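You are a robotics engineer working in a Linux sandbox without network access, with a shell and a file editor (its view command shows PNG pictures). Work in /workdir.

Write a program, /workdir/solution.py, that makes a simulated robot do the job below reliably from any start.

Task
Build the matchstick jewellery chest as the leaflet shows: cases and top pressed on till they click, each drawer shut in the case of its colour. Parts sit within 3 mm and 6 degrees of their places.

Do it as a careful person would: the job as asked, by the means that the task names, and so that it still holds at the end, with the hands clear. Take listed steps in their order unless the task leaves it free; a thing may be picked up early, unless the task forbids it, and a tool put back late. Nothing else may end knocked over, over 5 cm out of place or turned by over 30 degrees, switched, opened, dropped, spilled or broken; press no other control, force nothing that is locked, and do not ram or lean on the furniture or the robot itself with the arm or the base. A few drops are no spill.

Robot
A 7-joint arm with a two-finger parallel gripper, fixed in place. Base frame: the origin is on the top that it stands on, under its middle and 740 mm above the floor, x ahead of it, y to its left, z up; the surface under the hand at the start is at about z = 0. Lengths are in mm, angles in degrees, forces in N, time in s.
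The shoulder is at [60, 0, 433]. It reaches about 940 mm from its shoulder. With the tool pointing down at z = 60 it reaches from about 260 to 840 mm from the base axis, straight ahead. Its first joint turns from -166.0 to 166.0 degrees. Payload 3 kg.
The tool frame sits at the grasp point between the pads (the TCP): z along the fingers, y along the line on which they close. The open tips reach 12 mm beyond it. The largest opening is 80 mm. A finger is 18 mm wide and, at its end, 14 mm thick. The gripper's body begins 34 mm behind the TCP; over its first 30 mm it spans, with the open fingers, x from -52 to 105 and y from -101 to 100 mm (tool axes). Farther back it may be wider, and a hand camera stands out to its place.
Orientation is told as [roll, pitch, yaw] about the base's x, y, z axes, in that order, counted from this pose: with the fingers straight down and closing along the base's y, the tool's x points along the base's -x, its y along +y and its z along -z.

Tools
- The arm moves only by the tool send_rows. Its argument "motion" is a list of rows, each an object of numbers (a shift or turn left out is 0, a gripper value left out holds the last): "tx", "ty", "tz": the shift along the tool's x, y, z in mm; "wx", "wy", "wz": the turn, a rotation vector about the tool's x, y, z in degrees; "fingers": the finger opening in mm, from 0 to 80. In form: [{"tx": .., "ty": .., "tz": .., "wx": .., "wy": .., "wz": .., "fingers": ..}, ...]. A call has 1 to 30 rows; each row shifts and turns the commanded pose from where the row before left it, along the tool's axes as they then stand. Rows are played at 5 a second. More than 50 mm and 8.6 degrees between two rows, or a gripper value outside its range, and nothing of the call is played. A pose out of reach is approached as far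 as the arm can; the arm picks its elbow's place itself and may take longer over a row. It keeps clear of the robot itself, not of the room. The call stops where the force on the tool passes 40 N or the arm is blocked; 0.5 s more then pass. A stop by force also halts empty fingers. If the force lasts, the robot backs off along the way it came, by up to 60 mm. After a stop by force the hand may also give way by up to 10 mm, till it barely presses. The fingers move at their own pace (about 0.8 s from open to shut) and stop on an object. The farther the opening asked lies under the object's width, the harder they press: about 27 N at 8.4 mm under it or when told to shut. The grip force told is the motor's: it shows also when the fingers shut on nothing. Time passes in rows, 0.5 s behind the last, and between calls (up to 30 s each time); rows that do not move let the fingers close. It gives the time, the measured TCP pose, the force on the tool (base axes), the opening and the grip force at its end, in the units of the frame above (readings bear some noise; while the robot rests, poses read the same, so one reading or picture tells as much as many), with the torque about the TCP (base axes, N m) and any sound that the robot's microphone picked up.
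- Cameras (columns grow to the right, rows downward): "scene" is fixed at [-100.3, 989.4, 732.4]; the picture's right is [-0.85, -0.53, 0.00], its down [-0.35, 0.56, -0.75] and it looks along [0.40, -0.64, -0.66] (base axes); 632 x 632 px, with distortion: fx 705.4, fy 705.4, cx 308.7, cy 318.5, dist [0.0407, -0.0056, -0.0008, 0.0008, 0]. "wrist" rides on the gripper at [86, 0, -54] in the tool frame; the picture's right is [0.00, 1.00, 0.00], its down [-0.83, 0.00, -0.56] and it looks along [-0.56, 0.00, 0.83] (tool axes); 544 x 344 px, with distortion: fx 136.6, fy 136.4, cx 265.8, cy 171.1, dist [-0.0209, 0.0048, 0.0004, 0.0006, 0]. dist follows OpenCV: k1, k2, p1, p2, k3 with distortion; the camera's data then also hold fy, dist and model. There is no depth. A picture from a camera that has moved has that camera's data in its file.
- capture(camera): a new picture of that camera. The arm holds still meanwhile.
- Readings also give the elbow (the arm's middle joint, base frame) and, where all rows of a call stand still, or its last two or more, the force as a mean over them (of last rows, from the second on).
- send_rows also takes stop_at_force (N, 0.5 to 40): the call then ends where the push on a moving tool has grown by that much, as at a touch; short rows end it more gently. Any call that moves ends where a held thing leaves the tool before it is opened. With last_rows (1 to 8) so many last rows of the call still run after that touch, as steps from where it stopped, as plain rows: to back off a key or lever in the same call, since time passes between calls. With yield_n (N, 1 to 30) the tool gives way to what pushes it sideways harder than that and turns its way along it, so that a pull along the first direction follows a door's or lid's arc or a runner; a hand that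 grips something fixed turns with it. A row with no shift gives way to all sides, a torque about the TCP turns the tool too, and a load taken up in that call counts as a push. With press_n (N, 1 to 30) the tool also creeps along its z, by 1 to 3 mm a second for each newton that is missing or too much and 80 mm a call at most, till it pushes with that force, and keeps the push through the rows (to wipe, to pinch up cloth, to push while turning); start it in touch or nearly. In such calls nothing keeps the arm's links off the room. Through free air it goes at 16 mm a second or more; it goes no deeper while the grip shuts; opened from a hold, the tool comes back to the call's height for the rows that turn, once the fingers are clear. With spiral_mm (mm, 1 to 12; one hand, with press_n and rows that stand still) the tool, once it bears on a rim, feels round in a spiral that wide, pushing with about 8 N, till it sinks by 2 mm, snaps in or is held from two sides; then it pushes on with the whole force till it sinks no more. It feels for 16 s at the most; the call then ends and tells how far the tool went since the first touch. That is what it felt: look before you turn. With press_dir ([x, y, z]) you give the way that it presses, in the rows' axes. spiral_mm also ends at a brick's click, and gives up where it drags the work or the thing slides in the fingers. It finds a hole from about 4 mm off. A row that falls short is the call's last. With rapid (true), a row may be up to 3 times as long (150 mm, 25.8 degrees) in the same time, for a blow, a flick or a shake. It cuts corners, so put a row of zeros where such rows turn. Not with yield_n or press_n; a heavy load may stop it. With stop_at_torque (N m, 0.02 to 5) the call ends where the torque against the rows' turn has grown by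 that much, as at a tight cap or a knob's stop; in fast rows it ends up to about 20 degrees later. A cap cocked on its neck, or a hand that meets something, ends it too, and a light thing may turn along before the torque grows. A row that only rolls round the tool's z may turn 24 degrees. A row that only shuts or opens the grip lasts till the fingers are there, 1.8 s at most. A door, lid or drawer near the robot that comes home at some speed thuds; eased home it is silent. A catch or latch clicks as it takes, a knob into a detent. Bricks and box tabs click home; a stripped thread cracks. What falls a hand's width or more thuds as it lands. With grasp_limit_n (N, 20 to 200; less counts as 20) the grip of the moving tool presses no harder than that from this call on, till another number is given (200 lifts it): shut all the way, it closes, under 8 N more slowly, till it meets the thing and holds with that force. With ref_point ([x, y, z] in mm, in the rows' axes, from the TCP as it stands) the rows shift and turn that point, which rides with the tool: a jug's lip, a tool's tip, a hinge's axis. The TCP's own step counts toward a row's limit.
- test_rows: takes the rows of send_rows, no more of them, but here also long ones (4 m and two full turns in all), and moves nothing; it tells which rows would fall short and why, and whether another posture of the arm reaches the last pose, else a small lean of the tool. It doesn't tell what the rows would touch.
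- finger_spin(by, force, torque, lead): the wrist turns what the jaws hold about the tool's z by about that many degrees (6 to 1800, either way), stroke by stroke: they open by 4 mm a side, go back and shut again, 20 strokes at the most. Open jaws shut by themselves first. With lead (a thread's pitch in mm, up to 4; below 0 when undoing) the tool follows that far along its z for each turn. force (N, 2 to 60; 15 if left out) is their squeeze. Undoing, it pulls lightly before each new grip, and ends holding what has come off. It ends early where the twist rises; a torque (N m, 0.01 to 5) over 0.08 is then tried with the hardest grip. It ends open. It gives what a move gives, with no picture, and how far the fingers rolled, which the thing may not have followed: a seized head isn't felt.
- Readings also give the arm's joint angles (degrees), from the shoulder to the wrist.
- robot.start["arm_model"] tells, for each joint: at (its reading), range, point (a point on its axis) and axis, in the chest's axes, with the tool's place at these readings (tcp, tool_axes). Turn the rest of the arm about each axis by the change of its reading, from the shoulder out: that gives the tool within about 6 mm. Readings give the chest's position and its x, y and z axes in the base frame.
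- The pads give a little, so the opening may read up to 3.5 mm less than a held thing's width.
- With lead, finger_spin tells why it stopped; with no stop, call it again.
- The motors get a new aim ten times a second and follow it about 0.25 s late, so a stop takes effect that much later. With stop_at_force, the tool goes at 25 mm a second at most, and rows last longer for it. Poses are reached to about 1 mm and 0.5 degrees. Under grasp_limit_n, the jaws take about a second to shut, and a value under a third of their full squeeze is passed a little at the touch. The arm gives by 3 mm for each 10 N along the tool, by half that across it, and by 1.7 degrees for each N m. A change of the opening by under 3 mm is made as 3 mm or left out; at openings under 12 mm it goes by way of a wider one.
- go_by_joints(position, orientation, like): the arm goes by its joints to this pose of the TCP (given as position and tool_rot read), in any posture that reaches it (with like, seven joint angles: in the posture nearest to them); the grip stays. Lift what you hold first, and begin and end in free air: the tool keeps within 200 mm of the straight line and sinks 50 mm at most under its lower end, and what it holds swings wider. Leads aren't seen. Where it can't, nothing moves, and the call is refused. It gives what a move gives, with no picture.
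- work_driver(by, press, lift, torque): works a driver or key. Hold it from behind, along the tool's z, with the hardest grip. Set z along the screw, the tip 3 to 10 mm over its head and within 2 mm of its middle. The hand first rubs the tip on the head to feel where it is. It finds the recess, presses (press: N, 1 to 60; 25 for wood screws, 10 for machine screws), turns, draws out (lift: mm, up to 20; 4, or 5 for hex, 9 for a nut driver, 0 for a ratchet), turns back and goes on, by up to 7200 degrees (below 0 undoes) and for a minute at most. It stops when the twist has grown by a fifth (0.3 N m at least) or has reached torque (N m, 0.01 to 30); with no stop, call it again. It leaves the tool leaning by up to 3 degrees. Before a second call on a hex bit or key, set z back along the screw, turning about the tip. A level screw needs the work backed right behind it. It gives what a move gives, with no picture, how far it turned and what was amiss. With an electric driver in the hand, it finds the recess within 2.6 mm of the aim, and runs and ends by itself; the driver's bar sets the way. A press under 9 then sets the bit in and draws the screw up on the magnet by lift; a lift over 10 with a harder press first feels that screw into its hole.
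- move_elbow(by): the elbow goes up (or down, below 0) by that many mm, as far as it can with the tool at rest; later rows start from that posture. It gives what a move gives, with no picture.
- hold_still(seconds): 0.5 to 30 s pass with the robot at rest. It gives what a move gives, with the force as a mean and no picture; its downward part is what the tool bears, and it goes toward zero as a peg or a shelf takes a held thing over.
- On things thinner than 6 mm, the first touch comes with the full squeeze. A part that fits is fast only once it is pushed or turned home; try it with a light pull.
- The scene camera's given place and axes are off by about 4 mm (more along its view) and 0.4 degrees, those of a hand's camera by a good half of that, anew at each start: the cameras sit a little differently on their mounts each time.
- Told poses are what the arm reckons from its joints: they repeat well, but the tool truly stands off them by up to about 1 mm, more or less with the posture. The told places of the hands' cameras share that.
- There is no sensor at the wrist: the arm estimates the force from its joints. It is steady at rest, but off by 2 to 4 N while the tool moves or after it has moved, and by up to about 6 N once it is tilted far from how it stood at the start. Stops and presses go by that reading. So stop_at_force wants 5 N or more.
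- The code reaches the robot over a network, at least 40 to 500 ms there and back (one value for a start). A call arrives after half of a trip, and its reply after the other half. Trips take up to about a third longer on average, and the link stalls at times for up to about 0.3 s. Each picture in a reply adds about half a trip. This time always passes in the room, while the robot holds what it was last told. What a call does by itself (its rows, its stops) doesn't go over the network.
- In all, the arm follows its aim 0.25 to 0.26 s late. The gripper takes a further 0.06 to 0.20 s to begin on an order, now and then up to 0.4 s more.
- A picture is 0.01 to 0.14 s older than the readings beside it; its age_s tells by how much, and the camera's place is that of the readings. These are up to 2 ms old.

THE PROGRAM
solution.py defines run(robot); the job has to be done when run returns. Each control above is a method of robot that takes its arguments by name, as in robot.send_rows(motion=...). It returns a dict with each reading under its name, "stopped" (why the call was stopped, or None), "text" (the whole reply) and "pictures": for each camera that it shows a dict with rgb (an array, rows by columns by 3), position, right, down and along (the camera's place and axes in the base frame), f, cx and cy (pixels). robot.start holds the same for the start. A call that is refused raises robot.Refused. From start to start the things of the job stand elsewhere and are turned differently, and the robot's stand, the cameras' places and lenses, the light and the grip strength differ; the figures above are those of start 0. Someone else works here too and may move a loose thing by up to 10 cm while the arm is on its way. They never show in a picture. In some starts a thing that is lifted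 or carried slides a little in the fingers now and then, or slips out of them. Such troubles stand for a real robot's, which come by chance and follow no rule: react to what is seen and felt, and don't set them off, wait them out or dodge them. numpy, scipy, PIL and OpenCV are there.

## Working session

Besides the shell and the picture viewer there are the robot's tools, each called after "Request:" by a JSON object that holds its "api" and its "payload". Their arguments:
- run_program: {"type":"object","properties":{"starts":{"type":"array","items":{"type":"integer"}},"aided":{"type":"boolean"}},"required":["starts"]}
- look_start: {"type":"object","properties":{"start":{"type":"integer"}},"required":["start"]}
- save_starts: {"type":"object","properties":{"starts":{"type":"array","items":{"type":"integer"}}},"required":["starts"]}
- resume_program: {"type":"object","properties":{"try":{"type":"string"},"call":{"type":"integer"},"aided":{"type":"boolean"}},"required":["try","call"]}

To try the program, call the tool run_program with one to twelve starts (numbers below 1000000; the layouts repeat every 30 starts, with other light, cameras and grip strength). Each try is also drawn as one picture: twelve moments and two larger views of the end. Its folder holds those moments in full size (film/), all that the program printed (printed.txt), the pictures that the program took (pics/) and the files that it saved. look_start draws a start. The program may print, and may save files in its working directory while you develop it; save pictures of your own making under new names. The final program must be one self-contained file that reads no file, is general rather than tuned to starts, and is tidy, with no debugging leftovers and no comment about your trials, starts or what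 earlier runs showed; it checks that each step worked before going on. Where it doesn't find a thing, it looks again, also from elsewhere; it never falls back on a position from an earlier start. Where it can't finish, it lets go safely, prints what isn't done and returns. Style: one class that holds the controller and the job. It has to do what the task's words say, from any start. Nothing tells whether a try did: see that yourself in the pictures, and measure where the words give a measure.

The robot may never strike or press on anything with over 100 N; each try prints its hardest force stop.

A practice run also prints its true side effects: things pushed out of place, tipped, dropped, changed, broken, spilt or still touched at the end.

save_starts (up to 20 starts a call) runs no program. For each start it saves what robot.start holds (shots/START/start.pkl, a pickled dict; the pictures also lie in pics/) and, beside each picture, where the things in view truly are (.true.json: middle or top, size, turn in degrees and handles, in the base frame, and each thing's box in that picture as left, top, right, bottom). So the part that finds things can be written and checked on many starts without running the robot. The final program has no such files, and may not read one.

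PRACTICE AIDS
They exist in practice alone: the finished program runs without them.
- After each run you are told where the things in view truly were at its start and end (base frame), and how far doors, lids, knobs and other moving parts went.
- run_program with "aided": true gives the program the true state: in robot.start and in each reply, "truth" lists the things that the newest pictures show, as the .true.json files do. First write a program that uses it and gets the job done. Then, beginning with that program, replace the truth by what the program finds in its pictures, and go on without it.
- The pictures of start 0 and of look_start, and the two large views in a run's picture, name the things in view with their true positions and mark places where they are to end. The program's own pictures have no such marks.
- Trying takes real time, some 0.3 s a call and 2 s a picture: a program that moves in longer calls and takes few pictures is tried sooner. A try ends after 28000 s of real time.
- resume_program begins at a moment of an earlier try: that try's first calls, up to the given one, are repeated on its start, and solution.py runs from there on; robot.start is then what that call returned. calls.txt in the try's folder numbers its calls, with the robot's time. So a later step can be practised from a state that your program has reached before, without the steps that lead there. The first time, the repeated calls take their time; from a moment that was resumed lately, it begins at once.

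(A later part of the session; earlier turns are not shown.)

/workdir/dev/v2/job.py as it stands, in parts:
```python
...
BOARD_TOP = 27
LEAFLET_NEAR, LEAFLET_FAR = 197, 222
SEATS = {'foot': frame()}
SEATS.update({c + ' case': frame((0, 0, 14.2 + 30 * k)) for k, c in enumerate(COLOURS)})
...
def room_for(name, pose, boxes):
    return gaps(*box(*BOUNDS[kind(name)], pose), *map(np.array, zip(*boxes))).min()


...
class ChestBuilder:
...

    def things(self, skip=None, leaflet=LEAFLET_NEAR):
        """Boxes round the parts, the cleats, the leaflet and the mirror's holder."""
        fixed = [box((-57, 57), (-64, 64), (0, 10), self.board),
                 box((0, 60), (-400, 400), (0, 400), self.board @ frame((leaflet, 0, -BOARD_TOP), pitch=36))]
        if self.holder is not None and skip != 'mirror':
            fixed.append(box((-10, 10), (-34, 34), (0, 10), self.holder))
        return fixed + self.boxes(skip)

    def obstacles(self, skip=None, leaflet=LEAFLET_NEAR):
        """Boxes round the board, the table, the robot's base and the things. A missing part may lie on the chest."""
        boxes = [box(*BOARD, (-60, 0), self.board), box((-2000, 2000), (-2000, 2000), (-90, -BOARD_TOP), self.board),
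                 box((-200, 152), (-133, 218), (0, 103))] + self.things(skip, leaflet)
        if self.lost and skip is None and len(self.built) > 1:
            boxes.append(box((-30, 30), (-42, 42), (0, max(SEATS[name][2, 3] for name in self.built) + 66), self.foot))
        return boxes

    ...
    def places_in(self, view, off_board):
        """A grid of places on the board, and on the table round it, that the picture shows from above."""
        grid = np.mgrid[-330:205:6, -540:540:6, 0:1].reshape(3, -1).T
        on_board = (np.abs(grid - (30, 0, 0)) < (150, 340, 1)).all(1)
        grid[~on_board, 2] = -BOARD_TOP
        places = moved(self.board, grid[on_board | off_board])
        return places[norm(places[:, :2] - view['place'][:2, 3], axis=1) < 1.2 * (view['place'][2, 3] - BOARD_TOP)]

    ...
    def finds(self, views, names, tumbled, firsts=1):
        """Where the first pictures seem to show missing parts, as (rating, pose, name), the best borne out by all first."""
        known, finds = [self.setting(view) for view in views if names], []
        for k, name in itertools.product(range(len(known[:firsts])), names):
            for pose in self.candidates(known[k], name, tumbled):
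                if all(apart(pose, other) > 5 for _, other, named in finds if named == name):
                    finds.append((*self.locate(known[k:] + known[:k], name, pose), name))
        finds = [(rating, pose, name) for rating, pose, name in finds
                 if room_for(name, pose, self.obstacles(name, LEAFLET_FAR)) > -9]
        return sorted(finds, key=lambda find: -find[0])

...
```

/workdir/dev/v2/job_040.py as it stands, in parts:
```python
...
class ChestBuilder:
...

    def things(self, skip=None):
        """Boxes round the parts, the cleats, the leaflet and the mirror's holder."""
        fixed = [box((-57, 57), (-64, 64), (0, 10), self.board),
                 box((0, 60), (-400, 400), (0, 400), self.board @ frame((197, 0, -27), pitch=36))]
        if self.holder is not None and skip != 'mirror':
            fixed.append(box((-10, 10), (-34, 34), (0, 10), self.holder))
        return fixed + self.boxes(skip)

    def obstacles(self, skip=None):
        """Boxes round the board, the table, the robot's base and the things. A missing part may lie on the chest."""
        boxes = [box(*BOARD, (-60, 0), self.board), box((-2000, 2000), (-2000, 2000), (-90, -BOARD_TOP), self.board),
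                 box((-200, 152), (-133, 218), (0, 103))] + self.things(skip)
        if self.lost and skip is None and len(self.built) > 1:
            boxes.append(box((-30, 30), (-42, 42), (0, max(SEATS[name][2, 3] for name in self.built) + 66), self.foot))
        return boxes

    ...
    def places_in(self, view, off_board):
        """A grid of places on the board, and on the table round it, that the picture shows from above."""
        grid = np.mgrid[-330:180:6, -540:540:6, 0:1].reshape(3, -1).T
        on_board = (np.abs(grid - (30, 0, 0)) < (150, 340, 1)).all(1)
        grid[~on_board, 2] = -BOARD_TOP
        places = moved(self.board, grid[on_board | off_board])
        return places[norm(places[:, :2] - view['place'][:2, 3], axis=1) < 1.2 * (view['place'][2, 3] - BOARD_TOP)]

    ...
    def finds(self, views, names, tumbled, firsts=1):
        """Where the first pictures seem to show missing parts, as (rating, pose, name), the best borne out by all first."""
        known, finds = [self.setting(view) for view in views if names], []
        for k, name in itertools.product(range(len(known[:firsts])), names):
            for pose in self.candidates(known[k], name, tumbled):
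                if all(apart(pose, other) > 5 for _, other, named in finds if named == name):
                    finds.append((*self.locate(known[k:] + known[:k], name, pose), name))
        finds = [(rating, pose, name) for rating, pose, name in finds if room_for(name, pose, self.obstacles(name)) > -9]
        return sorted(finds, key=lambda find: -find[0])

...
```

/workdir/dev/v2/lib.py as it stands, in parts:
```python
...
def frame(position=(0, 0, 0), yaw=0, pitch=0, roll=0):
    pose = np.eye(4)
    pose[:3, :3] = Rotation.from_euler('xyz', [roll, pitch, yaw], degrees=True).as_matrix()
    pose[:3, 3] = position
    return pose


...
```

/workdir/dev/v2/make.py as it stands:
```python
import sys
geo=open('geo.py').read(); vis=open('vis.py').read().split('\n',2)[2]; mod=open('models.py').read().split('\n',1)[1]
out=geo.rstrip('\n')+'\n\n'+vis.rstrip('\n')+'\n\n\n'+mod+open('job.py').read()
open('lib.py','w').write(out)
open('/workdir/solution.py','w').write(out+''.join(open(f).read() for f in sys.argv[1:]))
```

```bash
cd /workdir/dev/v2 && cat models.py spy.py exp5.py sv.py t31.py t36.py t37.py ../lg.sh; ls ../../runs | tail -5
```

```text
from vis import *
# ---- the things: x points to the back of the chest, z up from a part's underside

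def case_shape(colour):
    return shape(block('sticks', 28.8, 29, (0, 26.7)), block('dark', (-28.82, -20), 23.7, (7.7, 26.7)),
                 block(colour, 28.8, 29, (26.7, 29.9)), block('wood', 23.5, 23.5, (29.9, 32.8)),
                 block('wood', 24.5, 24.5, (-0.02, 0)))


def drawer_shape(colour):
    return shape(block('pale', (-21.7, 23.6), 21.1, (0, 2)), block('felt', (-21.7, 23.6), 21.1, (2, 4)),
                 *(block('pale', (-24, 26.8), (21.1 * side, 23.3 * side), (0, 18.7)) for side in (-1, 1)),
                 block('pale', (23.6, 26.8), 21.1, (0, 18.7)), block('pale', (-24, -21.7), 21.1, (0, 18.7)),
                 block('sticks', (-26.6, -24), 23.3, (0, 15.5)), block(colour, (-26.6, -24), 23.3, (15.5, 18.5)),
                 turned(colour, (5.7, 5.7), (31.1, 39.3), frame((0, 0, 9.9), pitch=-90), 12))


def hand_shape(opening):
    def section(side, inner, outer, z):
        low, high = sorted((side * (opening / 2 + inner), side * (opening / 2 + outer)))
        return np.array([(-9.5, low, z), (9.5, low, z), (9.5, high, z), (-9.5, high, z)], float)

    links = (((0, 15, -4), (0, 15, 12.5)), ((14, 27, -18), (6, 15, -4)), ((10, 27, -34), (10, 27, -18)))
    return shape(block('hand', (-60, 19), 104, (-100, -33)),
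                 *(prism('hand', section(side, *near), section(side, *far)) for side in (-1, 1) for near, far in links))


MODELS = {
    'board': shape(block('mat', (-119.4, 179.1), 339.1, (-0.02, 0)), block('sticks', (-119.4, 179.1), 339.1, (-19, -0.02))),
    'cleats': shape(*(block('wood', (45.5 * side, 56.9 * side), 30.7, (0, 8.9)) for side in (-1, 1)),
                    *(block('wood', 26.9, (52.2 * side, 64.1 * side), (0, 8.9)) for side in (-1, 1))),
    'holder': shape(block('wood', 9.5, 33.2, (0, 9))),
    'foot': shape(block('sticks', 44.8, 52.05, (0, 10)), block('red', 44.8, 52.05, (10, 13.4)),
                  block('brown', 42.3, 49.6, (10, 13.42)), block('wood', 23.6, 23.6, (10, 16.45))),
    'top': shape(block('sticks', 28.8, 41.9, (0, 10.1)), block('red', 28.8, 41.9, (10.1, 14.6)),
                 block('brown', 26.1, 39.4, (-0.04, 14.62)), block('dark', (16.6, 23), 28.6, (10, 14.64)),
                 block('pale', 28.78, 41.88, (-0.02, 0)),
                 *(turned('wood', (2.6, 2.6), (10, 24.3), frame((-11.15, y, 0)), 8) for y in (-27.1, 27.1))),
    'mirror': shape(block('wood', (0, 3), 27.8, (0, 61.3)), block('wood', (-3, 0), 27.8, (0, 62.2)),
                    block('red', (-3, -0.5), 27.8, (62.2, 65)), block('glass', (-3.02, 0), 21.85, (20.4, 51.9))),
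    **{side + ' cone': shape(turned('wood', (8.7, 8.7), (0, 10.1)), turned('wood', (8.7, 2.5), (10.1, 33.6)))
       for side in ('left', 'right')},
    **{colour + ' case': case_shape(colour) for colour in COLOURS},
    **{colour + ' drawer': drawer_shape(colour) for colour in COLOURS}}
MODELS['stand'] = shape(*MODELS['mirror']['solids'], *MODELS['holder']['solids'])
MODELS['nest'] = shape(*MODELS['cleats']['solids'], *MODELS['foot']['solids'])
MODELS['bench'] = shape(*MODELS['nest']['solids'], *MODELS['board']['solids'])



import pickle, traceback, time
LOG = open('log.txt', 'w')
np.set_printoptions(suppress=True, precision=1, linewidth=200)
def log(*a):
    LOG.write(' '.join(str(x) for x in a) + '\n'); LOG.flush()
print = lambda *a: log('PRINT', *a)
KNOWN = ('time_s','position','tool_rot','ft_force','torque','opening','gripper_force','joint angles','elbow','joints allow','chest','mean force')
def extra(r): return [l for l in r['text'].split('\n') if not l.startswith(KNOWN + ('stops so far',))]
TRUE = {'foot': 'chest foot', 'top': 'chest top', 'mirror': 'little mirror', 'left cone': 'ring cone', 'right cone': 'ring cone'}
for c in COLOURS:
    TRUE[c + ' case'] = c + ' drawer case'; TRUE[c + ' drawer'] = c + ' little drawer'
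def vec(T): return np.r_[T[:3, 3], turn_between(np.eye(4), T)]
class Spy:
    Refused = property(lambda s: s.r.Refused)
    def __init__(s, robot): s.r = robot; s.start = robot.start; s.n = 0; s.truth = robot.start.get('truth', []); s.t = 0; s.shot = None
    def __getattr__(s, k):
        f = getattr(s.r, k)
        def g(**kw):
            r = f(**kw); s.n += 1; s.t = r.get('time_s', s.t)
            if r.get('truth') is not None: s.truth = r['truth']
            e = extra(r)
            if k == 'capture': s.shot = r['pictures'][kw['camera']]
            elif k == 'test_rows':
                if 'fall short' in r['text']: log('  #%d test' % s.n, r['text'][:100].replace('\n', ' '))
            elif e and k != 'hold_still' and not (k == 'move_elbow' and 'out of reach' in e[0]) and e != ['heard: snap']: log('  #%d %.0fs' % (s.n, s.t), k, r['position'], r['ft_force'], r['opening'], e)
            return r
        return g
_search = search
FITS = []; DRIFT = []; RATED = []
def search(*a, **k):
    f = _search(*a, **k); FITS.append(f); return f
class Logged(ChestBuilder):
    nsnap = 0
    def state(self): return {k: (dict(v) if isinstance(v, dict) else list(v) if isinstance(v, list) else v) for k, v in self.__dict__.items() if k not in ('robot', 'random')}
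    def picture(self):
        import inspect
        p0 = self.pose; v = super().picture(); DRIFT.append(norm((p0 - self.pose)[:3, 3])); st = [f.function for f in inspect.stack()[1:7]]
        tag = next((f for f in st if f in ('calibrate', 'look_down_on', 'take', 'put_down', 'put_on', 'shut', 'recover', 'line_up', 'bring', 'feed', 'slide_in')), st[0])
        c = dict(self.robot.shot); c['png'] = cv2.imencode('.png', c.pop('rgb'))[1].tobytes()
        pickle.dump(dict(self.state(), cam=c, truth=self.robot.truth, tag=tag, call=self.robot.n), open('snap_%03d_wrist_%s.pkl' % (self.nsnap, tag), 'wb')); self.nsnap += 1
        return v
    def err(self, name, pose):
        ts = [t for t in self.robot.truth if t['name'] == TRUE[name]]
        if not ts: return ''
        c = moved(pose, np.array(BOUNDS[kind(name)]).mean(1)); t = min(ts, key=lambda t: norm(c - t['centre']))
        d = (c - t['centre']) @ self.board[:3, :3]; a = 0 if kind(name) == 'cone' else (heading(pose) - t['yaw'] - 90 + 180) % 360 - 180
        bad = norm(d) > 3.5 or (abs(a) > 3 and t['tilt'] < 45) or abs(tilt(pose) - t['tilt']) > 3
        return ('BAD' if bad else 'err') + ' %s a%.0f t%.0f/%d' % (d, a, tilt(pose), t['tilt'])
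    def calibrate(self):
        r = super().calibrate(); log('mount', self.mount[:3, 3].round(2).tolist(), 'board', self.board[:3, 3], '%.2f' % heading(self.board), self.err('foot', self.foot)); return r
    def found(self, name, pose):
        e = self.err(name, pose); super().found(name, pose)
        if self.built[1:] or len(self.lost) < 2 or e.startswith('BAD'): log('  FOUND', self.nsnap - 1, name, vec(inv(self.board) @ pose)[:3], e, '%.2f' % next(r for r, p in RATED[::-1] if p is pose))
    def take_stock(self, views):
        super().take_stock(views); log('take stock', self.nsnap, 'cpu %.0f' % time.process_time())
        if self.lost: log('  NOT IN STOCK', list(self.lost))
    def track_down(self, name):
        n = self.nsnap; t = time.process_time()
        try: super().track_down(name)
        finally:
            ts = [t for t in self.robot.truth if t['name'] == TRUE[name]]
            log('  looked', self.nsnap - n, '%.0fs' % (time.process_time() - t), name in self.loose, [(moved(inv(self.board), np.array(t['centre'])).round().tolist(), t['tilt']) for t in ts])
    def locate(self, views, name, pose):
        r = super().locate(views, name, pose); self.last_best = (r[0], FITS[-1]['support']); RATED.append(r); return r
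    def survey(self, view, skip=None):
        import inspect
        before = set(self.loose); super().survey(view, skip); f = inspect.stack()[1]
        if f.function == 'take':
            n = f.frame.f_locals['name']; log(' hover', self.nsnap - 1, n, '%.2f/%.2f' % self.last_best, n in self.loose and self.err(n, self.loose[n]))
        for n in before - set(self.loose): log('  GONE', self.nsnap - 1, n, self.err(n, self.lost[n]))
    def see_held(self, view):
        FITS.clear(); old = self.in_hand; r = super().see_held(view); about = frame(self.pose[:3, 3], heading(self.pose))
        d = vec(inv(about) @ self.pose @ self.in_hand @ inv(old) @ inv(self.pose) @ about)
        log('  held' if r else '  SLID', self.nsnap - 1, d[[0, 1, 2, 4]], ' '.join('%.1f/%.2f' % (f['score'], f['support']) for f in FITS), self.err(self.held, self.pose @ self.in_hand)); return r
    def see_chest(self, view):
        FITS.clear(); old = self.foot; r = super().see_chest(view)
        log('  LEANS %.1f' % tilt(r) if r is not self.foot else '  chest', self.nsnap - 1, vec(inv(self.board) @ r)[[0, 1, 2, 5]], ' '.join('%.1f/%.2f' % (f['score'], f['support']) for f in FITS), self.err('foot', r) if r is not self.foot else ''); return r
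    def feed(self, name, offset):
        f0 = self.force; r = super().feed(name, offset); log('  fed' if r else '  JAM', offset, vec(inv(self.foot @ SEATS[name]) @ self.pose @ self.in_hand)[:3], (self.force - f0) @ self.foot[:3, :3]); return r
    def push_clear(self, name):
        log('PUSH', name, vec(inv(self.board) @ self.loose[name])[:3], '#%d' % self.robot.n); super().push_clear(name); log('  pushed to', vec(inv(self.board) @ self.pose)[:3], np.array(self.angles(self.pose)) - (heading(self.board), 0, 0, 0))
    def see_placed(self, name, view):
        r = super().see_placed(name, view); log('PLACED', name, self.nsnap - 1, r is not None and vec(r), self.err(name, self.foot @ SEATS[name]), '#%d t%.0f' % (self.robot.n, self.robot.t)); return r
    def push_down(self, force, free):
        super().push_down(force, free); r = self.clicked
        if self.held: log('  pushed', r, vec(inv(self.foot @ SEATS[self.held]) @ self.pose @ self.in_hand)[:3], '%.0fN' % (self.force[2] - free))
        else: log('  PRESSED', r, '%.0fN' % (self.force[2] - free))
        return r
    def take(self, name, *choice):
        log('take', name, choice[1][:3, 3], np.array(self.angles(choice[0] @ choice[1])) - (heading(self.board), 0, 0, 0), '#%d t%.0f' % (self.robot.n, self.robot.t)); return super().take(name, *choice)
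    def travel(self, goal):
        t = time.process_time(); r = super().travel(goal); t = time.process_time() - t
        if t > 4 or abs(self.joints[2]) > 40 or not r: log('  travel', r, '%.1fs' % t, vec(inv(self.board) @ goal)[:3], self.joints.round())
        return r
def run(robot):
    try: Logged(Spy(robot)).build(); log('END cpu %.0f drift %.2f %.2f' % (time.process_time(), np.median(DRIFT or [0]), max(DRIFT or [0])))
    except Exception: log(traceback.format_exc())

class Dropping(Logged):
    chance = {'case': 0, 'drawer': 0, 'top': 0.6, 'mirror': 1, 'cone': 0.35}; dropping = False
    def bring(self, name, offset):
        self.done = getattr(self, 'done', [])
        self.dice = getattr(self, 'dice', None) or np.random.default_rng(int(self.robot.start['pictures']['scene']['f'] * 1000))
        self.dropping = name not in self.done and self.dice.random() < self.chance[kind(name)]
        self.done.append(name)
        try: return super().bring(name, offset)
        finally: self.dropping = False
    def play(self, rows, **options):
        if not self.dropping: return super().play(rows, **options)
        self.dropping = False; name = self.held
        k = int(self.dice.uniform(0.05, 0.9) * (len(rows) - 2)); k0 = max(k - 8, 1); super().play(rows[:k0])
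        rest = [dict(r) for r in rows[k0:k + 2]] + [{}]; rest[max(0, len(rest) - 4)]['fingers'] = float(min(80, self.opening + 14))
        self.held = None; super().play(rest); self.fingers(0); self.held = name
        log('DROP', name, '%d/%d' % (k, len(rows)), vec(inv(self.board) @ self.pose @ self.in_hand)[:3], '#%d' % self.robot.n)
        self.aim = self.pose
        raise RuntimeError('dropped')
def run(robot):
    try: Dropping(Spy(robot)).build(); log('END cpu %.0f' % time.process_time())
    except Exception: log(traceback.format_exc())
"""sv.py RUN START ks [cols scale overlay crop]: montage of snaps with the state's outlines"""
import sys,glob,pickle,cv2,numpy as np
from lib import *
def snapfiles(run,start): return sorted(glob.glob('/workdir/runs/%03d_start%s/snap_*.pkl'%(int(run),start)))
def load(f):
    s=pickle.load(open(f,'rb')); c=s['cam']; c['rgb']=cv2.imdecode(np.frombuffer(c['png'],np.uint8),1)
    b=ChestBuilder.__new__(ChestBuilder); b.__dict__.update({k:v for k,v in s.items() if k not in('cam','truth','tag','call')}); b.random=np.random.default_rng(0)
    class R:
        def capture(self,camera): return {'pictures':{'wrist':c}}
        def hold_still(self,seconds): return None
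    if norm(b.mount[:3,3])<20:
        b.mount=b.mount@inv(b.pose)@develop(c)['place']
    b.note=lambda r: r; b.__dict__.setdefault('unreached',[])
    b.robot=R(); return b,b.picture(),s
def drawn(b,v,bodies,scale=2,gamma=0.75):
    im=cv2.resize((255*(np.clip(v['rgb'],0,255)/255)**gamma).astype(np.uint8),None,fx=scale,fy=scale,interpolation=cv2.INTER_CUBIC)
    for name,pose,col in bodies:
        w=b.setting(v,name)
        pts=outline(w,MODELS[name],pose,w['others'])[0]
        for x,y in project(v,pts): im[int(round((y+.5)*scale-.5)),int(round((x+.5)*scale-.5))]=col
    return im
def montage(ims,cols,path='/workdir/tmp/a.png'):
    while len(ims)%cols: ims.append(ims[0]*0)
    cv2.imwrite(path,np.vstack([np.hstack(ims[i:i+cols]) for i in range(0,len(ims),cols)])[...,::-1])
if __name__=='__main__':
    fs=snapfiles(*sys.argv[1:3]); a=sys.argv+[None]*5; ims=[]; sc=float(a[5] or 1)
    for k in eval(sys.argv[3]):
        b,v,s=load(fs[k]); bodies=[]
        if a[6]=='1':
            bodies=[(n,p,(0,255,255)) for n,p in b.places().items()]+([(b.held,b.pose@b.in_hand,(255,0,255))] if b.held else [])
        im=drawn(b,v,bodies,sc)
        if a[7]: x0,y0,x1,y1=(int(t*sc) for t in eval(a[7])); im=im[y0:y1,x0:x1].copy()
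        cv2.putText(im,'%d %s'%(k,s['tag']),(4,14),0,.5,(255,255,0),1); ims.append(im)
    montage(ims,int(a[4] or 2))
"""see_held candidates on all held snapshots: t31.py KIND REPS runs..."""
import sys,re,time,lib
from sv import *
from multiprocessing import Pool
np.set_printoptions(suppress=True,precision=1,linewidth=200)
TRUE = {'top': 'chest top', 'mirror': 'little mirror', 'left cone': 'ring cone', 'right cone': 'ring cone'}
for c in COLOURS: TRUE[c + ' case'] = c + ' drawer case'; TRUE[c + ' drawer'] = c + ' little drawer'
old=lib.search; F=[]
def spy(view,model,pose,*a,**kw):
    f=old(view,model,pose,*a,**kw); F.append((f['pose'],f['score'],f['support'],resemblance(view,model,f['pose'][None])[0])); return f
lib.search=spy
def one(f):
    s=pickle.load(open(f,'rb'))
    if not s['held'] or kind(s['held']) not in sys.argv[1]: return []
    b,v,s=load(f); out=[]; ih=b.in_hand; mid=np.array(BOUNDS[kind(b.held)]).mean(1)
    ts=[x for x in s['truth'] if x['name']==TRUE[b.held]]
    if not ts: return []
    x=min(ts,key=lambda x:norm(moved(b.pose@ih,mid)-x['centre']))
    err=lambda p: norm(moved(p,mid)-x['centre'])+abs(tilt(p)-x['tilt'])*.5
    for _ in range(int(sys.argv[2])):
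        b.in_hand=ih; F.clear(); ok=b.see_held(v)
        out.append(dict(f=f[14:-4],name=b.held,ok=ok,before=err(b.pose@ih),after=err(b.pose@b.in_hand),c=[(err(p),apart(p,F[0][0]),sc,su,re) for p,sc,su,re in F]))
    return out
if __name__=='__main__':
    fs=sorted(sum((glob.glob('/workdir/runs/%s_*/snap_*_%s.pkl'%(r,t)) for r in sys.argv[3:] for t in ('bring','put_down','line_up','feed')),[]))
    R=sum(Pool(2).map(one,fs,8),[]); pickle.dump(R,open('/workdir/tmp/held_%s.pkl'%sys.argv[1],'wb'))
    for r in R:
        if not r['ok'] or r['after']>3.5: print(r['f'],r['name'],r['ok'],'%.1f -> %.1f'%(r['before'],r['after']),' '.join('[%.0f %.1f %.2f %.2f]'%(c[0],*c[2:]) for c in r['c']))
    print(len(R))
"""ratings of true and false finds in the search pictures: t36.py RUN START name k0 k1"""
from sv import *
from multiprocessing import Pool
np.set_printoptions(suppress=True,precision=0,linewidth=200)
TRUE = {'top': 'chest top', 'mirror': 'little mirror', 'left cone': 'ring cone', 'right cone': 'ring cone'}
for c in COLOURS: TRUE[c + ' case'] = c + ' drawer case'; TRUE[c + ' drawer'] = c + ' little drawer'
run,st,name=sys.argv[1:4]; fs=snapfiles(run,st)
def one(k):
    b,v,s=load(fs[k]); ts=[t for t in s['truth'] if t['name']==TRUE[name]]
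    if name not in b.lost: return ''
    out=[]
    for r,p,n in b.finds([v],[name],True):
        c=moved(p,np.array(BOUNDS[kind(name)]).mean(1)); ok=any(norm(c-t['centre'])<7 and abs(tilt(p)-t['tilt'])<10 for t in ts)
        if len(out)<2 or ok and not any('*' in o for o in out): out.append('%s%.2f %s t%.0f'%('*'*ok,r,moved(inv(b.board),c),tilt(p)))
    return '%d cam%s '%(k,moved(inv(b.board),v['place'][:3,3]))+' | '.join(out)
for o in Pool(2).map(one,eval(sys.argv[4])):
    if o: print(o)
from sv import *
np.set_printoptions(suppress=True,precision=1,linewidth=200)
ims=[]
for st,k in ((1026,105),(1026,106),(1026,128),(1028,204),(1028,208),(1028,209)):
    b,v,s=load(snapfiles(41,st)[k]); ih=b.in_hand; ok=b.see_held(v); t=[t for t in s['truth'] if t['name']=='little mirror'][0]
    c=lambda p: (moved(b.pose@p,np.array([0,0,33]))-t['centre'],round(tilt(b.pose@p)))
    print(st,k,s['tag'],ok,'grip',np.r_[inv(ih)[:3,3],turn_between(np.eye(4),inv(ih)@DOWN)],'err',*c(ih),*c(b.in_hand),t['tilt'],b.opening)
    ims.append(drawn(b,v,[('mirror',b.pose@ih,(0,255,255)),('mirror',b.pose@b.in_hand,(255,0,255))],3)[470:870,570:1030])
montage(ims,3)
#!/bin/bash
for d in /workdir/runs/$1_${2:-*}; do echo == $(basename $d); grep -v -E "^  (held|chest|fed|pushed True)|^ hover.* err|^take|^PLACED.*(err|BAD)|^  FOUND [0-9] |^  FOUND 1[0-4] .*cone.* err|^mount|test would|^PRINT Trouble: dropped|^  pushed False \[[-0-9. ]* -?[012]\.[0-9]? *\] " $d/log.txt | cut -c1-150 | head -${3:-30}; done
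041_start1026
041_start1028
041_start242
041_start249
041_start255
```

```bash
cd /workdir/dev/v2 && cp job.py job_041.py && export OMP_NUM_THREADS=1 && python - <<'E'
s=open('job.py').read()
def rep(a,b,n=1):
    global s
    assert s.count(a)==n,(a,s.count(a)); s=s.replace(a,b)
rep("LEAFLET_NEAR, LEAFLET_FAR = 197, 222\n","LEAFLET = 197\n")
rep("def things(self, skip=None, leaflet=LEAFLET_NEAR):","def things(self, skip=None):")
rep("frame((leaflet, 0, -BOARD_TOP), pitch=36)","frame((LEAFLET, 0, -BOARD_TOP), pitch=36)")
rep("def obstacles(self, skip=None, leaflet=LEAFLET_NEAR):","def obstacles(self, skip=None):")
rep("self.things(skip, leaflet)","self.things(skip)")
rep("np.mgrid[-330:205:6,","np.mgrid[-330:180:6,")
rep("""        finds = [(rating, pose, name) for rating, pose, name in finds
                 if room_for(name, pose, self.obstacles(name, LEAFLET_FAR)) > -9]
""","""        finds = [(rating, pose, name) for rating, pose, name in finds if room_for(name, pose, self.obstacles(name)) > -9]
""")
open('job.py','w').write(s)
E
diff job_040.py job.py | head -150; ../lg.sh 041 "" 40
```

```text
3a4
> LEAFLET = 197
17a19
> SECONDS_PER_PART = 1800
138c140
<         self.held = self.in_hand = self.taken_from = None
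---
>         self.held = self.in_hand = self.as_taken = self.taken_from = None
143c145
<         self.aim = self.pose
---
>         self.aim, self.begun = self.pose, self.time
153a156
>         self.time = reply['time_s']
252c255
<                  box((0, 60), (-400, 400), (0, 400), self.board @ frame((197, 0, -27), pitch=36))]
---
>                  box((0, 60), (-400, 400), (0, 400), self.board @ frame((LEAFLET, 0, -BOARD_TOP), pitch=36))]
572a576,577
>             if self.time > self.begun + SECONDS_PER_PART:
>                 raise TimeoutError(f'the search for the {name} takes too long')
575c580
<                             if rating > 0.75 and which in self.lost and not beside(pose, examined)]:
---
>                             if rating > 0.75 + 0.025 * len(examined) and which in self.lost and not beside(pose, examined)]:
602c607
<         """Finds how the held part sits in the fingers, and tells whether it has neither slid nor swung."""
---
>         """Finds how the held part sits in the fingers, and tells whether it has neither sunk nor swung."""
606,617c611,630
<         side, roll = 0.3 + askew / 10, 0.2 + askew / 3
<         fit = search(view, model, pose, about, (0.6, side, 0.3, roll, 0.4, 0.3), 5, 2)
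<         slid = search(view, model, pose, about, (3, side, 6, roll, 8, 0.3), 20, 8)
<         for drop in range(12, int(corners(self.held, pose)[:, 2].max() - fingertips(self.pose, 0)), 12):
<             if slid['support'] < 0.45 and kind(self.held) != 'cone':
<                 lower = search(view, model, shifted(pose, (0, 0, -drop)), about, (3, side, 5, roll, 8, 0.3), 16, 8)
<                 slid = lower if lower['score'] > 1.2 * max(slid['score'], fit['score']) + 2 else slid
<         if apart(slid['pose'], fit['pose']) > 3 or slid['support'] < 0.3:
<             slid = max(slid, search(view, model, slid['pose'], about, (3, side, 4, roll, 6, 0.3), 12, 8), key=score)
<         gain = 1.1 if apart(slid['pose'], fit['pose']) > 4.5 else 1.35
<         if slid['score'] > max(gain * fit['score'], fit['score'] + 1) and (kind(self.held) != 'cone' or slid['support'] > 0.5):
<             fit = slid
---
> 
>         def fitted(start, ahead, down, swing, reach, tries):
>             spread = (ahead, 0.3 + askew / 10, down, 0.2 + askew / 3, swing, 0.3)
>             fit = search(view, model, start, about, spread, reach, tries)
>             return {**fit, 'score': fit['score'] * resemblance(view, model, fit['pose'][None])[0]}
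> 
>         lowest = 1 if kind(self.held) == 'cone' else corners(self.held, pose)[:, 2].max() - fingertips(self.pose, 0)
>         starts = [shifted(pose, (0, 0, -drop)) for drop in np.arange(0, max(1, lowest), 10)]
>         steady = fitted(pose, 0.6, 0.3, 0.4, 5, 2)
>         sunk = max((fitted(start, 0.6, 5, 0.7, 14, 5) for start in starts), key=score)
>         starts = [sunk['pose'], *starts[:1 if sunk['support'] > 0.45 else None]]
>         swung = max((fitted(start, 3, 6, 8, 20, 6) for start in starts), key=score)
>         if apart(swung['pose'], steady['pose']) > 3:
>             swung = max(swung, fitted(swung['pose'], 3, 4, 6, 12, 6), key=score)
>         doubts = ((sunk, 1.12 if 3 < (pose - sunk['pose'])[2, 3] < 12 else 1.25), (swung, 1.38))
>         others = [{**fit, 'score': min(fit['score'] / doubt, fit['score'] - 0.5)} for fit, doubt in doubts
>                   if kind(self.held) != 'cone' or fit['support'] > 0.5]
>         if apart(self.in_hand, self.as_taken) > 2.5:
>             others.append(fitted(self.pose @ self.as_taken, 0.6, 0.3, 0.4, 5, 2))
>         fit = max([steady, *others], key=score)
753c766
<         self.clicked, self.taken_from = False, pose
---
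>         self.clicked, self.as_taken, self.taken_from = False, self.in_hand, pose
921c934,935
<                 return
---
>                 if self.clicked or self.see_held(self.picture()):
>                     return
1035c1049
<         self.failed_grips, self.unreached = [], []
---
>         self.failed_grips, self.unreached, self.begun = [], [], self.time
1065c1079
<         except (RuntimeError, self.robot.Refused) as trouble:
---
>         except (RuntimeError, TimeoutError, self.robot.Refused) as trouble:
== 041_start1021
 hover 7 red case 0.33/0.07 False
  #194 308s send_rows [502.6, 164.1, 207.6] [0.4, -2.8, 0.2] 71.1 ['heard: thud']
DROP top 12/17 [  1.9  -3.5 163.9] #195
  travel True 4.1s [-136.7   15.1  107.6] [  24.   26.    1.  143.  -73.   -5. -127.]
  FOUND 46 top [119.2 -58.7  24. ] err [ 0.8 -0.7  2.1] a0 t168/165 0.94
  looked 20 106s True [([117.0, -60.0, 10.0], 165)]
PUSH top [119.2 -58.7  24. ] #287
  pushed to [109.  -30.4  67.1] [179.8  -0.2   0.   82.1]
  GONE 57 mirror err [0.8 0.3 0.1] a0 t0/0
  FOUND 106 top [124.  -79.4  22.7] err [ 0.7 -0.6  0.8] a-0 t167/165 0.97
  looked 60 422s True [([123.0, -82.0, 10.0], 165)]
  FOUND 107 mirror [141.7   0.4   1. ] err [ 0.2 -0.   1.3] a-0 t0/0 0.99
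PUSH top [124.7 -78.4  23. ] #561
  pushed to [107.2 -53.3  68.1] [180.   -0.    0.   83.7]
  FOUND 118 top [132.5 -98.9  22.3] err [-0.3 -0.6  0.5] a0 t166/165 1.12
  looked 11 52s True [([133.0, -101.0, 10.0], 165)]
  #634 1501s send_rows [577.2, 309.9, 134.9] [-0.5, -2.2, -1.4] 29.4 ['stopped in row 29: the held thing left the tool; the commanded pose is now the 
PRINT Trouble: the top slipped out of the fingers.
  FOUND 139 top [-33.1 153.7  41.7] err [ 0.2 -0.3  0.1] a179 t90/90 1.09
  looked 20 90s True [([-46.0, 154.0, 42.0], 90)]
  SLID 171 [-0.8 -0.  -0.5 -7.7] 20.1/0.45 25.8/0.54 25.8/0.54 37.4/0.60 37.5/0.61 37.4/0.60 err [-0.9  0.3  0.6] a0 t8/8
  #1021 2238s send_rows [527.8, 142.2, 254.1] [0.9, -1.7, -1.1] 70.0 ['heard: thud']
DROP mirror 6/11 [ 35.8  -1.  184.7] #1022
  FOUND 227 mirror [201.8 128.7  32.9] BAD [ 99.4 112.    8.3] a-147 t132/90 0.91
  looked 50 172s True [([97.0, -7.0, 3.0], 90)]
PUSH mirror [201.8 128.7  32.9] #1246
  #1252 2737s send_rows [679.6, 49.7, 64.7] [0.4, -0.7, 1.8] 0.0 ['the forearm leant on something, up to 35 N', 'stopped in row 10: the arm was blocke
PRINT Trouble: the arm was stopped on its way.
  #1254 2740s send_rows [679.8, 50.0, 65.0] [0.4, -0.6, 1.5] 12.9 ['the forearm leant on something, up to 7 N']
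  #1255 2742s send_rows [679.0, 50.2, 99.1] [0.3, -1.3, -0.6] 12.9 ['the forearm leant on something, up to 7 N']
  looked 57 184s False [([97.0, -7.0, 3.0], 90)]
PRINT Trouble: the mirror is not in sight.
  looked 67 231s False [([97.0, -7.0, 3.0], 90)]
PRINT Trouble: the mirror is not in sight.
  looked 24 101s False [([97.0, -7.0, 3.0], 90)]
PRINT Stopped, as the search for the mirror takes too long. Not done: mirror, left cone, right cone.
END cpu 1547
== 041_start1026
DROP top 10/17 [ 26.7 -10.1 169. ] #179
  FOUND 49 top [ 80.4 -48.7   5.7] err [-0.7 -0.1  0.6] a-0 t10/10 1.03
  looked 26 168s True [([83.0, -49.0, 17.0], 10)]
  travel True 5.0s [-68.1 150.   39.7] [ 67.  46.   7. 111. -12.  23. -97.]
  #583 1170s send_rows [337.3, 448.1, 239.7] [-2.8, 1.6, 0.9] 69.9 ['heard: thud']
DROP mirror 6/14 [ 50.4  22.7 170.6] #584
  FOUND 103 mirror [61.2 23.5  1.3] err [0.2 0.1 0.8] a0 t0/0 1.20
  looked 17 78s True [([61.0, 23.0, 33.0], 0)]
  SLID 106 [ 4.8 -0.  -3.5  3.2] 11.7/0.74 12.0/0.76 11.5/0.74 10.2/0.69 6.5/0.51 14.0/0.43 16.3/0.43 20.0/0.49 BAD [ 5.7  0.1 -1.9] a0 t3/2
  pushed False [0.5 0.9 6.7] 9N
  pushed False [1.  0.8 6.6] 10N
  pushed False [1.6 0.2 6.6] 9N
  pushed False [-0.5  0.8  6.4] 9N
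  pushed False [1.1 1.1 6.5] 12N
  pushed False [ 0.8 -0.1  6.6] 7N
  pushed False [3.1 0.3 6.4] 10N
  pushed False [-0.9  0.8  6.5] 12N
  pushed False [1.2 1.  6.4] 10N
  pushed False [-0.6 -0.2  6.5] 9N
  pushed False [ 1.7 -0.1  6.6] 12N
  pushed False [-0.3  1.3  6.6] 7N
PRINT Trouble: the mirror does not find its seat.
  SLID 119 [-5.3  0.  -1.  -0.3] 15.1/0.43 15.5/0.42 15.0/0.44 14.2/0.42 13.6/0.42 15.3/0.44 15.6/0.42 19.3/0.60 16.9/0.56 12.5/0.41 12.5/0.78 12.1/0.
  FOUND 124 mirror [-65.6 148.9   0.5] err [ 0.3 -0.5  0. ] a0 t0/0 1.21
  looked 5 19s True [([-66.0, 149.0, 33.0], 0)]
  SLID 128 [ 1.   0.3 -1.9  3. ] 15.3/0.43 16.5/0.46 16.3/0.46 4.0/0.24 2.2/0.22 19.8/0.52 19.6/0.52 20.0/0.53 BAD [ 0.4  0.3 -1.6] a-1 t3/0
  #894 1734s send_rows [265.3, 431.9, 226.2] [-2.2, -0.1, -0.6] 30.0 ['heard: thud']
DROP left cone 20/25 [-19.8   7.  182.1] #895
  FOUND 137 left cone [-58.  -41.3  10.8] err [ 0.1 -0.7  0.3] a0 t103/104 1.25
  looked 5 14s True [([138.0, -250.0, 18.0], 0), ([-75.0, -44.0, 6.0], 104)]
PUSH left cone [-58.  -41.3  10.8] #919
  #925 1807s send_rows [213.1, 353.1, 41.5] [-0.2, -0.1, -0.4] 0.0 ["stopped in row 15: the force on the tool changed by as much as was asked; the com
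PRINT Trouble: the arm was stopped on its way.
  FOUND 142 left cone [ -67.6 -108.8   10.9] err [-0.1  0.3  0.2] a0 t104/104 1.33
  looked 5 12s True [([138.0, -250.0, 18.0], 0), ([-81.0, -99.0, 6.0], 104)]
  #973 1902s send_rows [221.8, 574.8, 70.0] [-1.0, 0.7, 0.9] 25.8 ['the wrist leant on something, up to 5 N']
PRINT The chest is built.
END cpu 550
== 041_start1028
  #170 277s send_rows [286.9, 426.2, 204.3] [0.8, 0.5, 0.4] 71.4 ['heard: thud']
DROP top 13/17 [ -0.1  -0.  161.6] #171
  GONE 49 mirror err [ 0.1  1.9 -0.6] a0 t0/0
  FOUND 56 mirror [141.4  -1.3   0.4] err [-0.4  0.2 -0.2] a0 t0/0 1.21
  looked 34 274s False [([89.0, -2.0, 11.0], 165)]
PRINT Trouble: the top is not in sight.
  FOUND 80 top [85.9  1.1 25.8] BAD [0.3 3.5 3.1] a1 t165/165 0.95
  looked 22 97s True [([89.0, -2.0, 11.0], 165)]
PUSH top [85.9  1.1 25.8] #417
  pushed to [89.  67.  79.8] [180.2  -0.2   0.1  78.1]
  looked 26 116s False [([86.0, 137.0, 11.0], 165)]
PRINT Trouble: the top is not in sight.
  FOUND 132 top [ 83.1 137.4  22.6] err [-0.2  0.7 -0.1] a1 t166/165 0.94
  looked 26 151s True [([86.0, 137.0, 11.0], 165)]
  travel True 4.4s [ -55.  -144.9   39.9] [ 63.  31. -12. 158. -39. -10. -90.]
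  travel True 5.1s [-68.  150.   39.7] [  70.   46.    4.  111.   -8.   23. -100.]
DROP mirror 0/11 [113.5  -1.   84. ] #993
  FOUND 186 mirror [119.6  -1.    3.5] err [ 0.1  0.5 -0.1] a-0 t81/82 1.12
  looked 13 59s True [([87.0, -1.0, 9.0], 82)]
  travel False 15.6s [ 26.6  -0.9 232.4] [  41.   41.   11.  121.    7.   27. -136.]
PRINT Trouble: no way to the seat of the mirror.
  FOUND 193 mirror [119.6  -1.3   3.7] err [ 0.1  1.1 -0.1] a0 t82/82 1.17
  looked 5 20s True [([87.0, -2.0, 9.0], 82)]
PUSH mirror [119.6  -1.3   3.7] #1106
  pushed to [ 87.2 -84.8  70. ] [-0.1 40.   0.  82.3]
  FOUND 202 mirror [ 121.9 -140.7    3.4] err [-0.5  1.2 -0.2] a1 t90/90 1.32
  looked 9 32s True [([89.0, -142.0, 4.0], 90)]
  GONE 203 left cone err [ 0.5  1.4 -1.1] a0 t0/0
  GONE 203 right cone err [ 0.5  0.9 -1.1] a0 t0/0
  SLID 204 [-8.9  0.  -4.1 24.4] 13.1/0.39 14.2/0.41 14.2/0.41 7.9/0.31 0.3/0.16 17.8/0.62 23.6/0.63 19.2/0.51 15.4/0.79 7.2/0.30 17.1/0.84 BAD [-13.1
  SLID 206 [  3.1   0.1   9.5 -24.6] 10.7/0.48 10.8/0.48 10.9/0.50 8.5/0.44 15.6/0.49 11.5/0.63 13.7/0.39 18.6/0.49 err [-0.8  1.   0.6] a0 t25/24
  SLID 208 [ 2.2 -0.   7.1  5.8] 15.7/0.46 15.8/0.47 15.7/0.47 7.3/0.31 0.2/0.15 16.5/0.48 20.2/0.49 20.9/0.49 BAD [ 0.4  0.5 10.2] a0 t6/0
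  pushed False [  1.4   0.9 -13.4] 8N
  pushed False [  1.4   0.9 -13.4] 8N
  SLID 210 [-5.4  0.  14.9 -3.1] -6.8/0.02 -1.2/0.13 -2.8/0.08 -2.3/0.09 -2.3/0.09 0.0/0.00 0.0/0.00 3.9/0.22 -1.7/0.12 1.0/0.17 2.1/0.19 1.1/0.18 19.
PRINT Trouble: the mirror cannot be lined up with its seat.
  SLID 211 [-2.7  0.   2.8 -1.6] 5.4/0.23 7.5/0.25 10.6/0.30 10.5/0.30 11.0/0.30 -7.2/0.02 BAD [-5.8  0.1 -2.7] a0 t92/90
  FOUND 216 mirror [-93.3 149.9   3.8] err [-0.7  0.7  0.2] a-0 t90/90 1.22
  FOUND 237 right cone [ 136.7 -305.3    0.2] err [-0.1  1.2 -0.9] a0 t0/0 1.20
  looked 46 224s True [([-60.0, 149.0, 4.0], 90)]
== 041_start242
  SLID 21 [ 0.5 -0.5  1.1  0.9] 34.6/0.56 35.5/0.57 7.4/0.24 3.9/0.20 36.7/0.64 36.8/0.64 36.8/0.64 err [-0.2 -1.4  0.2] a-1 t3/3
DROP top 4/17 [ 99.8 -76.2 132.5] #184
  FOUND 30 top [110.3 -98.6   0.3] err [-0.5  0.8  0.6] a0 t0/0 1.15
  looked 5 31s True [([111.0, -99.0, 12.0], 0)]
  #479 927s send_rows [322.4, 476.9, 253.0] [0.9, -2.3, -2.2] 70.0 ['heard: thud, thud']
DROP mirror 8/13 [ 36.1   2.3 182.6] #480
  FOUND 70 mirror [122.8 113.5   2.9] err [-0.6 -0.4  0.7] a-0 t90/90 1.31
  looked 5 17s True [([90.0, 116.0, 2.0], 90)]
  pushed False [-0.6  0.4  7. ] 8N
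PRINT The chest is built.
END cpu 255
== 041_start249
  #170 257s send_rows [473.2, -201.3, 212.2] [-0.5, -1.5, 0.2] 71.4 ['heard: thud']
DROP top 12/17 [ 14.6  -1.5 169.1] #171
  FOUND 47 top [78.7 -6.6 26.6] err [-1.   0.3 -0.6] a180 t173/174 1.00
  looked 24 136s True [([78.0, -7.0, 15.0], 174)]
PUSH top [78.7 -6.6 26.6] #278
  pushed to [76.8 58.5 72.5] [180.  -19.8   0.2  80.1]
  GONE 57 blue drawer err [-0.9 -0.1 -0. ] a-0 t0/0
  FOUND 68 blue drawer [ -53.  -244.9    0.5] err [-1.2 -0.1  0.2] a-0 t0/0 1.41
  looked 30 220s False [([51.0, 126.0, 11.0], 165)]
PRINT Trouble: the top is not in sight.
  looked 28 119s False [([51.0, 126.0, 11.0], 165)]
PRINT Trouble: the top is not in sight.
  looked 24 135s False [([51.0, 126.0, 11.0], 165)]
PRINT Trouble: the top is not in sight.
  looked 28 155s False [([51.0, 126.0, 11.0], 165)]
PRINT Trouble: the top is not in sight.
  looked 27 143s False [([51.0, 126.0, 11.0], 165)]
PRINT Stopped, as the search for the top takes too long. Not done: top, red drawer, green drawer, blue drawer, yellow drawer, mirror, left cone, right
END cpu 969
== 041_start255
  #168 251s send_rows [301.5, 370.4, 209.4] [0.3, -1.0, 0.6] 71.3 ['heard: thud']
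DROP top 12/17 [ 14.7  -4.2 166.4] #169
  GONE 33 mirror err [-0.  -0.8  0.1] a0 t0/0
  FOUND 37 mirror [142.1   4.4  -0. ] err [-0.1  3.1  0.1] a-0 t0/0 1.14
  looked 21 174s False [([105.0, -23.0, 10.0], 165)]
PRINT Trouble: the top is not in sight.
  GONE 50 mirror err [-0.1  3.1  0.1] a-0 t0/0
  FOUND 54 mirror [141.9   0.6   0.6] err [-0.2 -0.6  0.6] a0 t0/0 1.14
  GONE 61 mirror err [-0.2 -0.6  0.6] a0 t0/0
  looked 56 453s False [([105.0, -23.0, 10.0], 165)]
PRINT Trouble: the top is not in sight.
  FOUND 109 mirror [142.    0.6   0.5] err [-0.2 -0.6  0.6] a-0 t0/0 1.16
  GONE 110 mirror err [-0.2 -0.6  0.6] a-0 t0/0
  looked 71 606s False [([105.0, -23.0, 10.0], 165)]
PRINT Stopped, as the search for the top takes too long. Not done: top, red drawer, green drawer, blue drawer, yellow drawer, mirror, left cone, right
END cpu 1286
```

```bash
cd /workdir/dev/v2 && export OMP_NUM_THREADS=1 && python make.py && python t37.py
```

```text
1026 105 bring False grip [ 0.   0.  41.4  0.  55.   0. ] err [1.3 0.6 1.6] 0 [7.5 0.5 2.4] 2 2 55.5
1026 106 line_up False grip [ 0.2  0.  41.5 -0.1 55.   0.1] err [1.4 0.2 1.5] 0 [  5.3   0.1 -10.8] 5 2 55.5
1026 128 put_on False grip [-0.1  0.1 42.4  0.1 15.  -0.1] err [-0.1  0.1  0.3] 0 [ 0.4  0.3 -1.6] 3 0 56.1
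1028 204 bring False grip [12.8 -0.  42.3  0.  75.   0. ] err [-1.5  0.4  1.2] 0 [-14.    0.4   2.5] 24 0 54.7
1028 208 put_on True grip [12.6 -0.2 42.3 -0.1 75.2  0.1] err [-0.9  0.5  1.8] 0 [-0.9  0.5  1.8] 0 0 54.7
1028 209 line_up True grip [11.1 -0.2 35.  -0.1 69.5  0.1] err [-0.   1.1  4.3] 0 [-2.1  1.   4.5] 0 6 54.7
```

View /workdir/tmp/a.png

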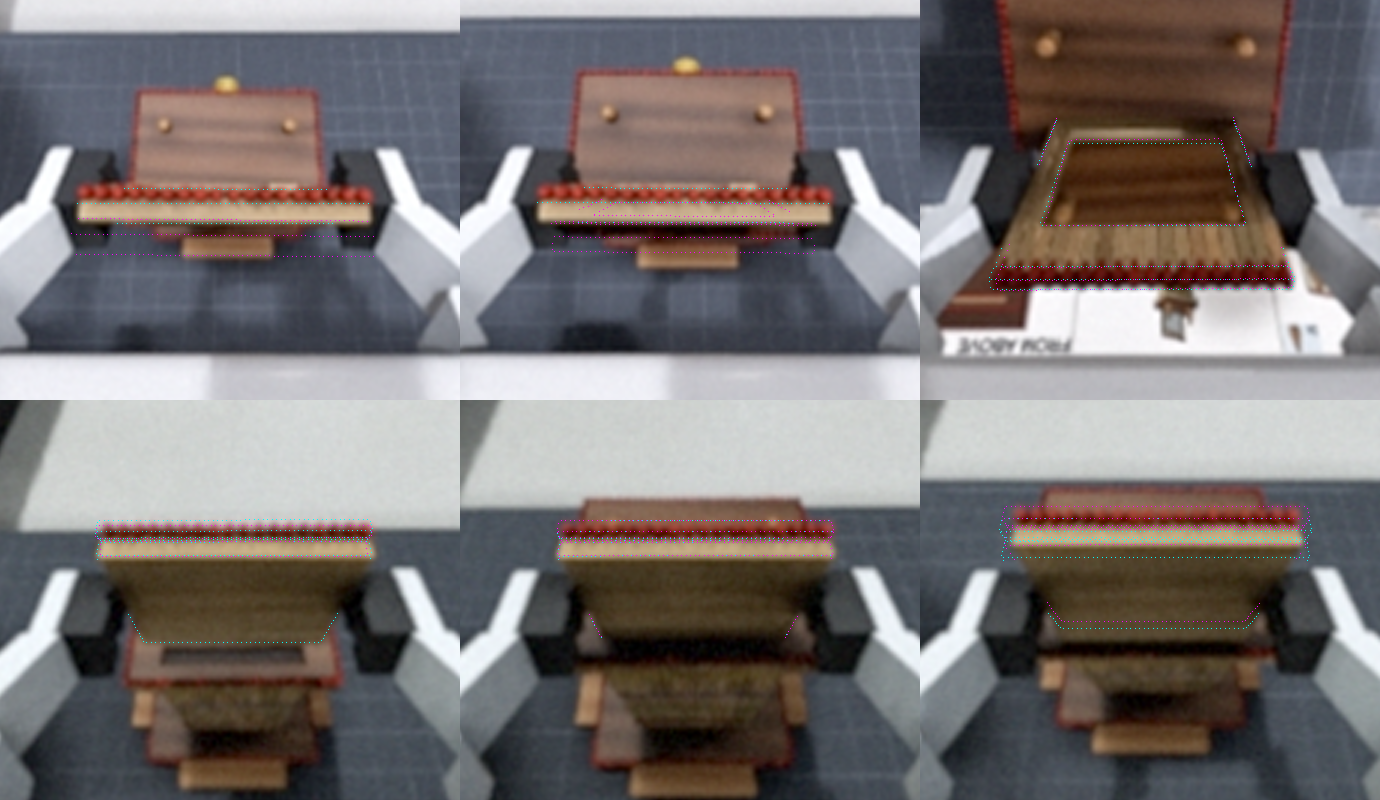

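```bash
cd /workdir/runs/041_start1021 && ls | grep -v snap_ | head; sed -n '1248,1256p' calls.txt | cut -c1-300; cd ../041_start1026; sed -n '970,976p' calls.txt | cut -c1-300; grep -n -B3 -A3 "#973" log.txt | cut -c1-200
```

```text
calls.txt
film
film.png
log.txt
pics
printed.txt
solution.py
1248 2724.0 s test_rows
1249 2730.8 s send_rows
1250 2732.0 s send_rows
1251 2734.3 s move_elbow
1252 2736.9 s send_rows
1253 2738.6 s hold_still
1254 2739.6 s send_rows
1255 2741.6 s send_rows
1256 2741.8 s test_rows
970 1896.2 s send_rows
971 1897.7 s send_rows
972 1898.3 s test_rows
973 1901.8 s send_rows
974 1903.4 s move_elbow
975 1904.4 s send_rows
976 1905.6 s hold_still
212- hover 143 left cone 1.40/0.63 err [ 0.5 -0.6  0.2] a0 t104/104
213-  held 144 [ 0.2 -0.1  0.   0. ] 3.6/0.65 3.6/0.65 3.7/0.67 3.6/0.67 err [-1.1  0.   0. ] a0 t104/104
214-take left cone [-9.6  0.  15.4] [180.  -34.    0.   70.8] #971 t1898
215:  #973 1902s send_rows [221.8, 574.8, 70.0] [-1.0, 0.7, 0.9] 25.8 ['the wrist leant on something, up to 5 N']
216- hover 145 left cone 1.37/0.35 err [0.5 0.  0.1] a0 t104/104
217-  held 146 [ 0.2  0.  -0.   0. ] 1.5/0.40 1.5/0.39 2.2/0.66 1.9/0.69 1.9/0.70 err [-0.4 -0.2  0.2] a0 t0/1
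218-  chest 146 [ 0.2  0.4  0.  -0.1] 9.3/0.26 11.9/0.29 
```

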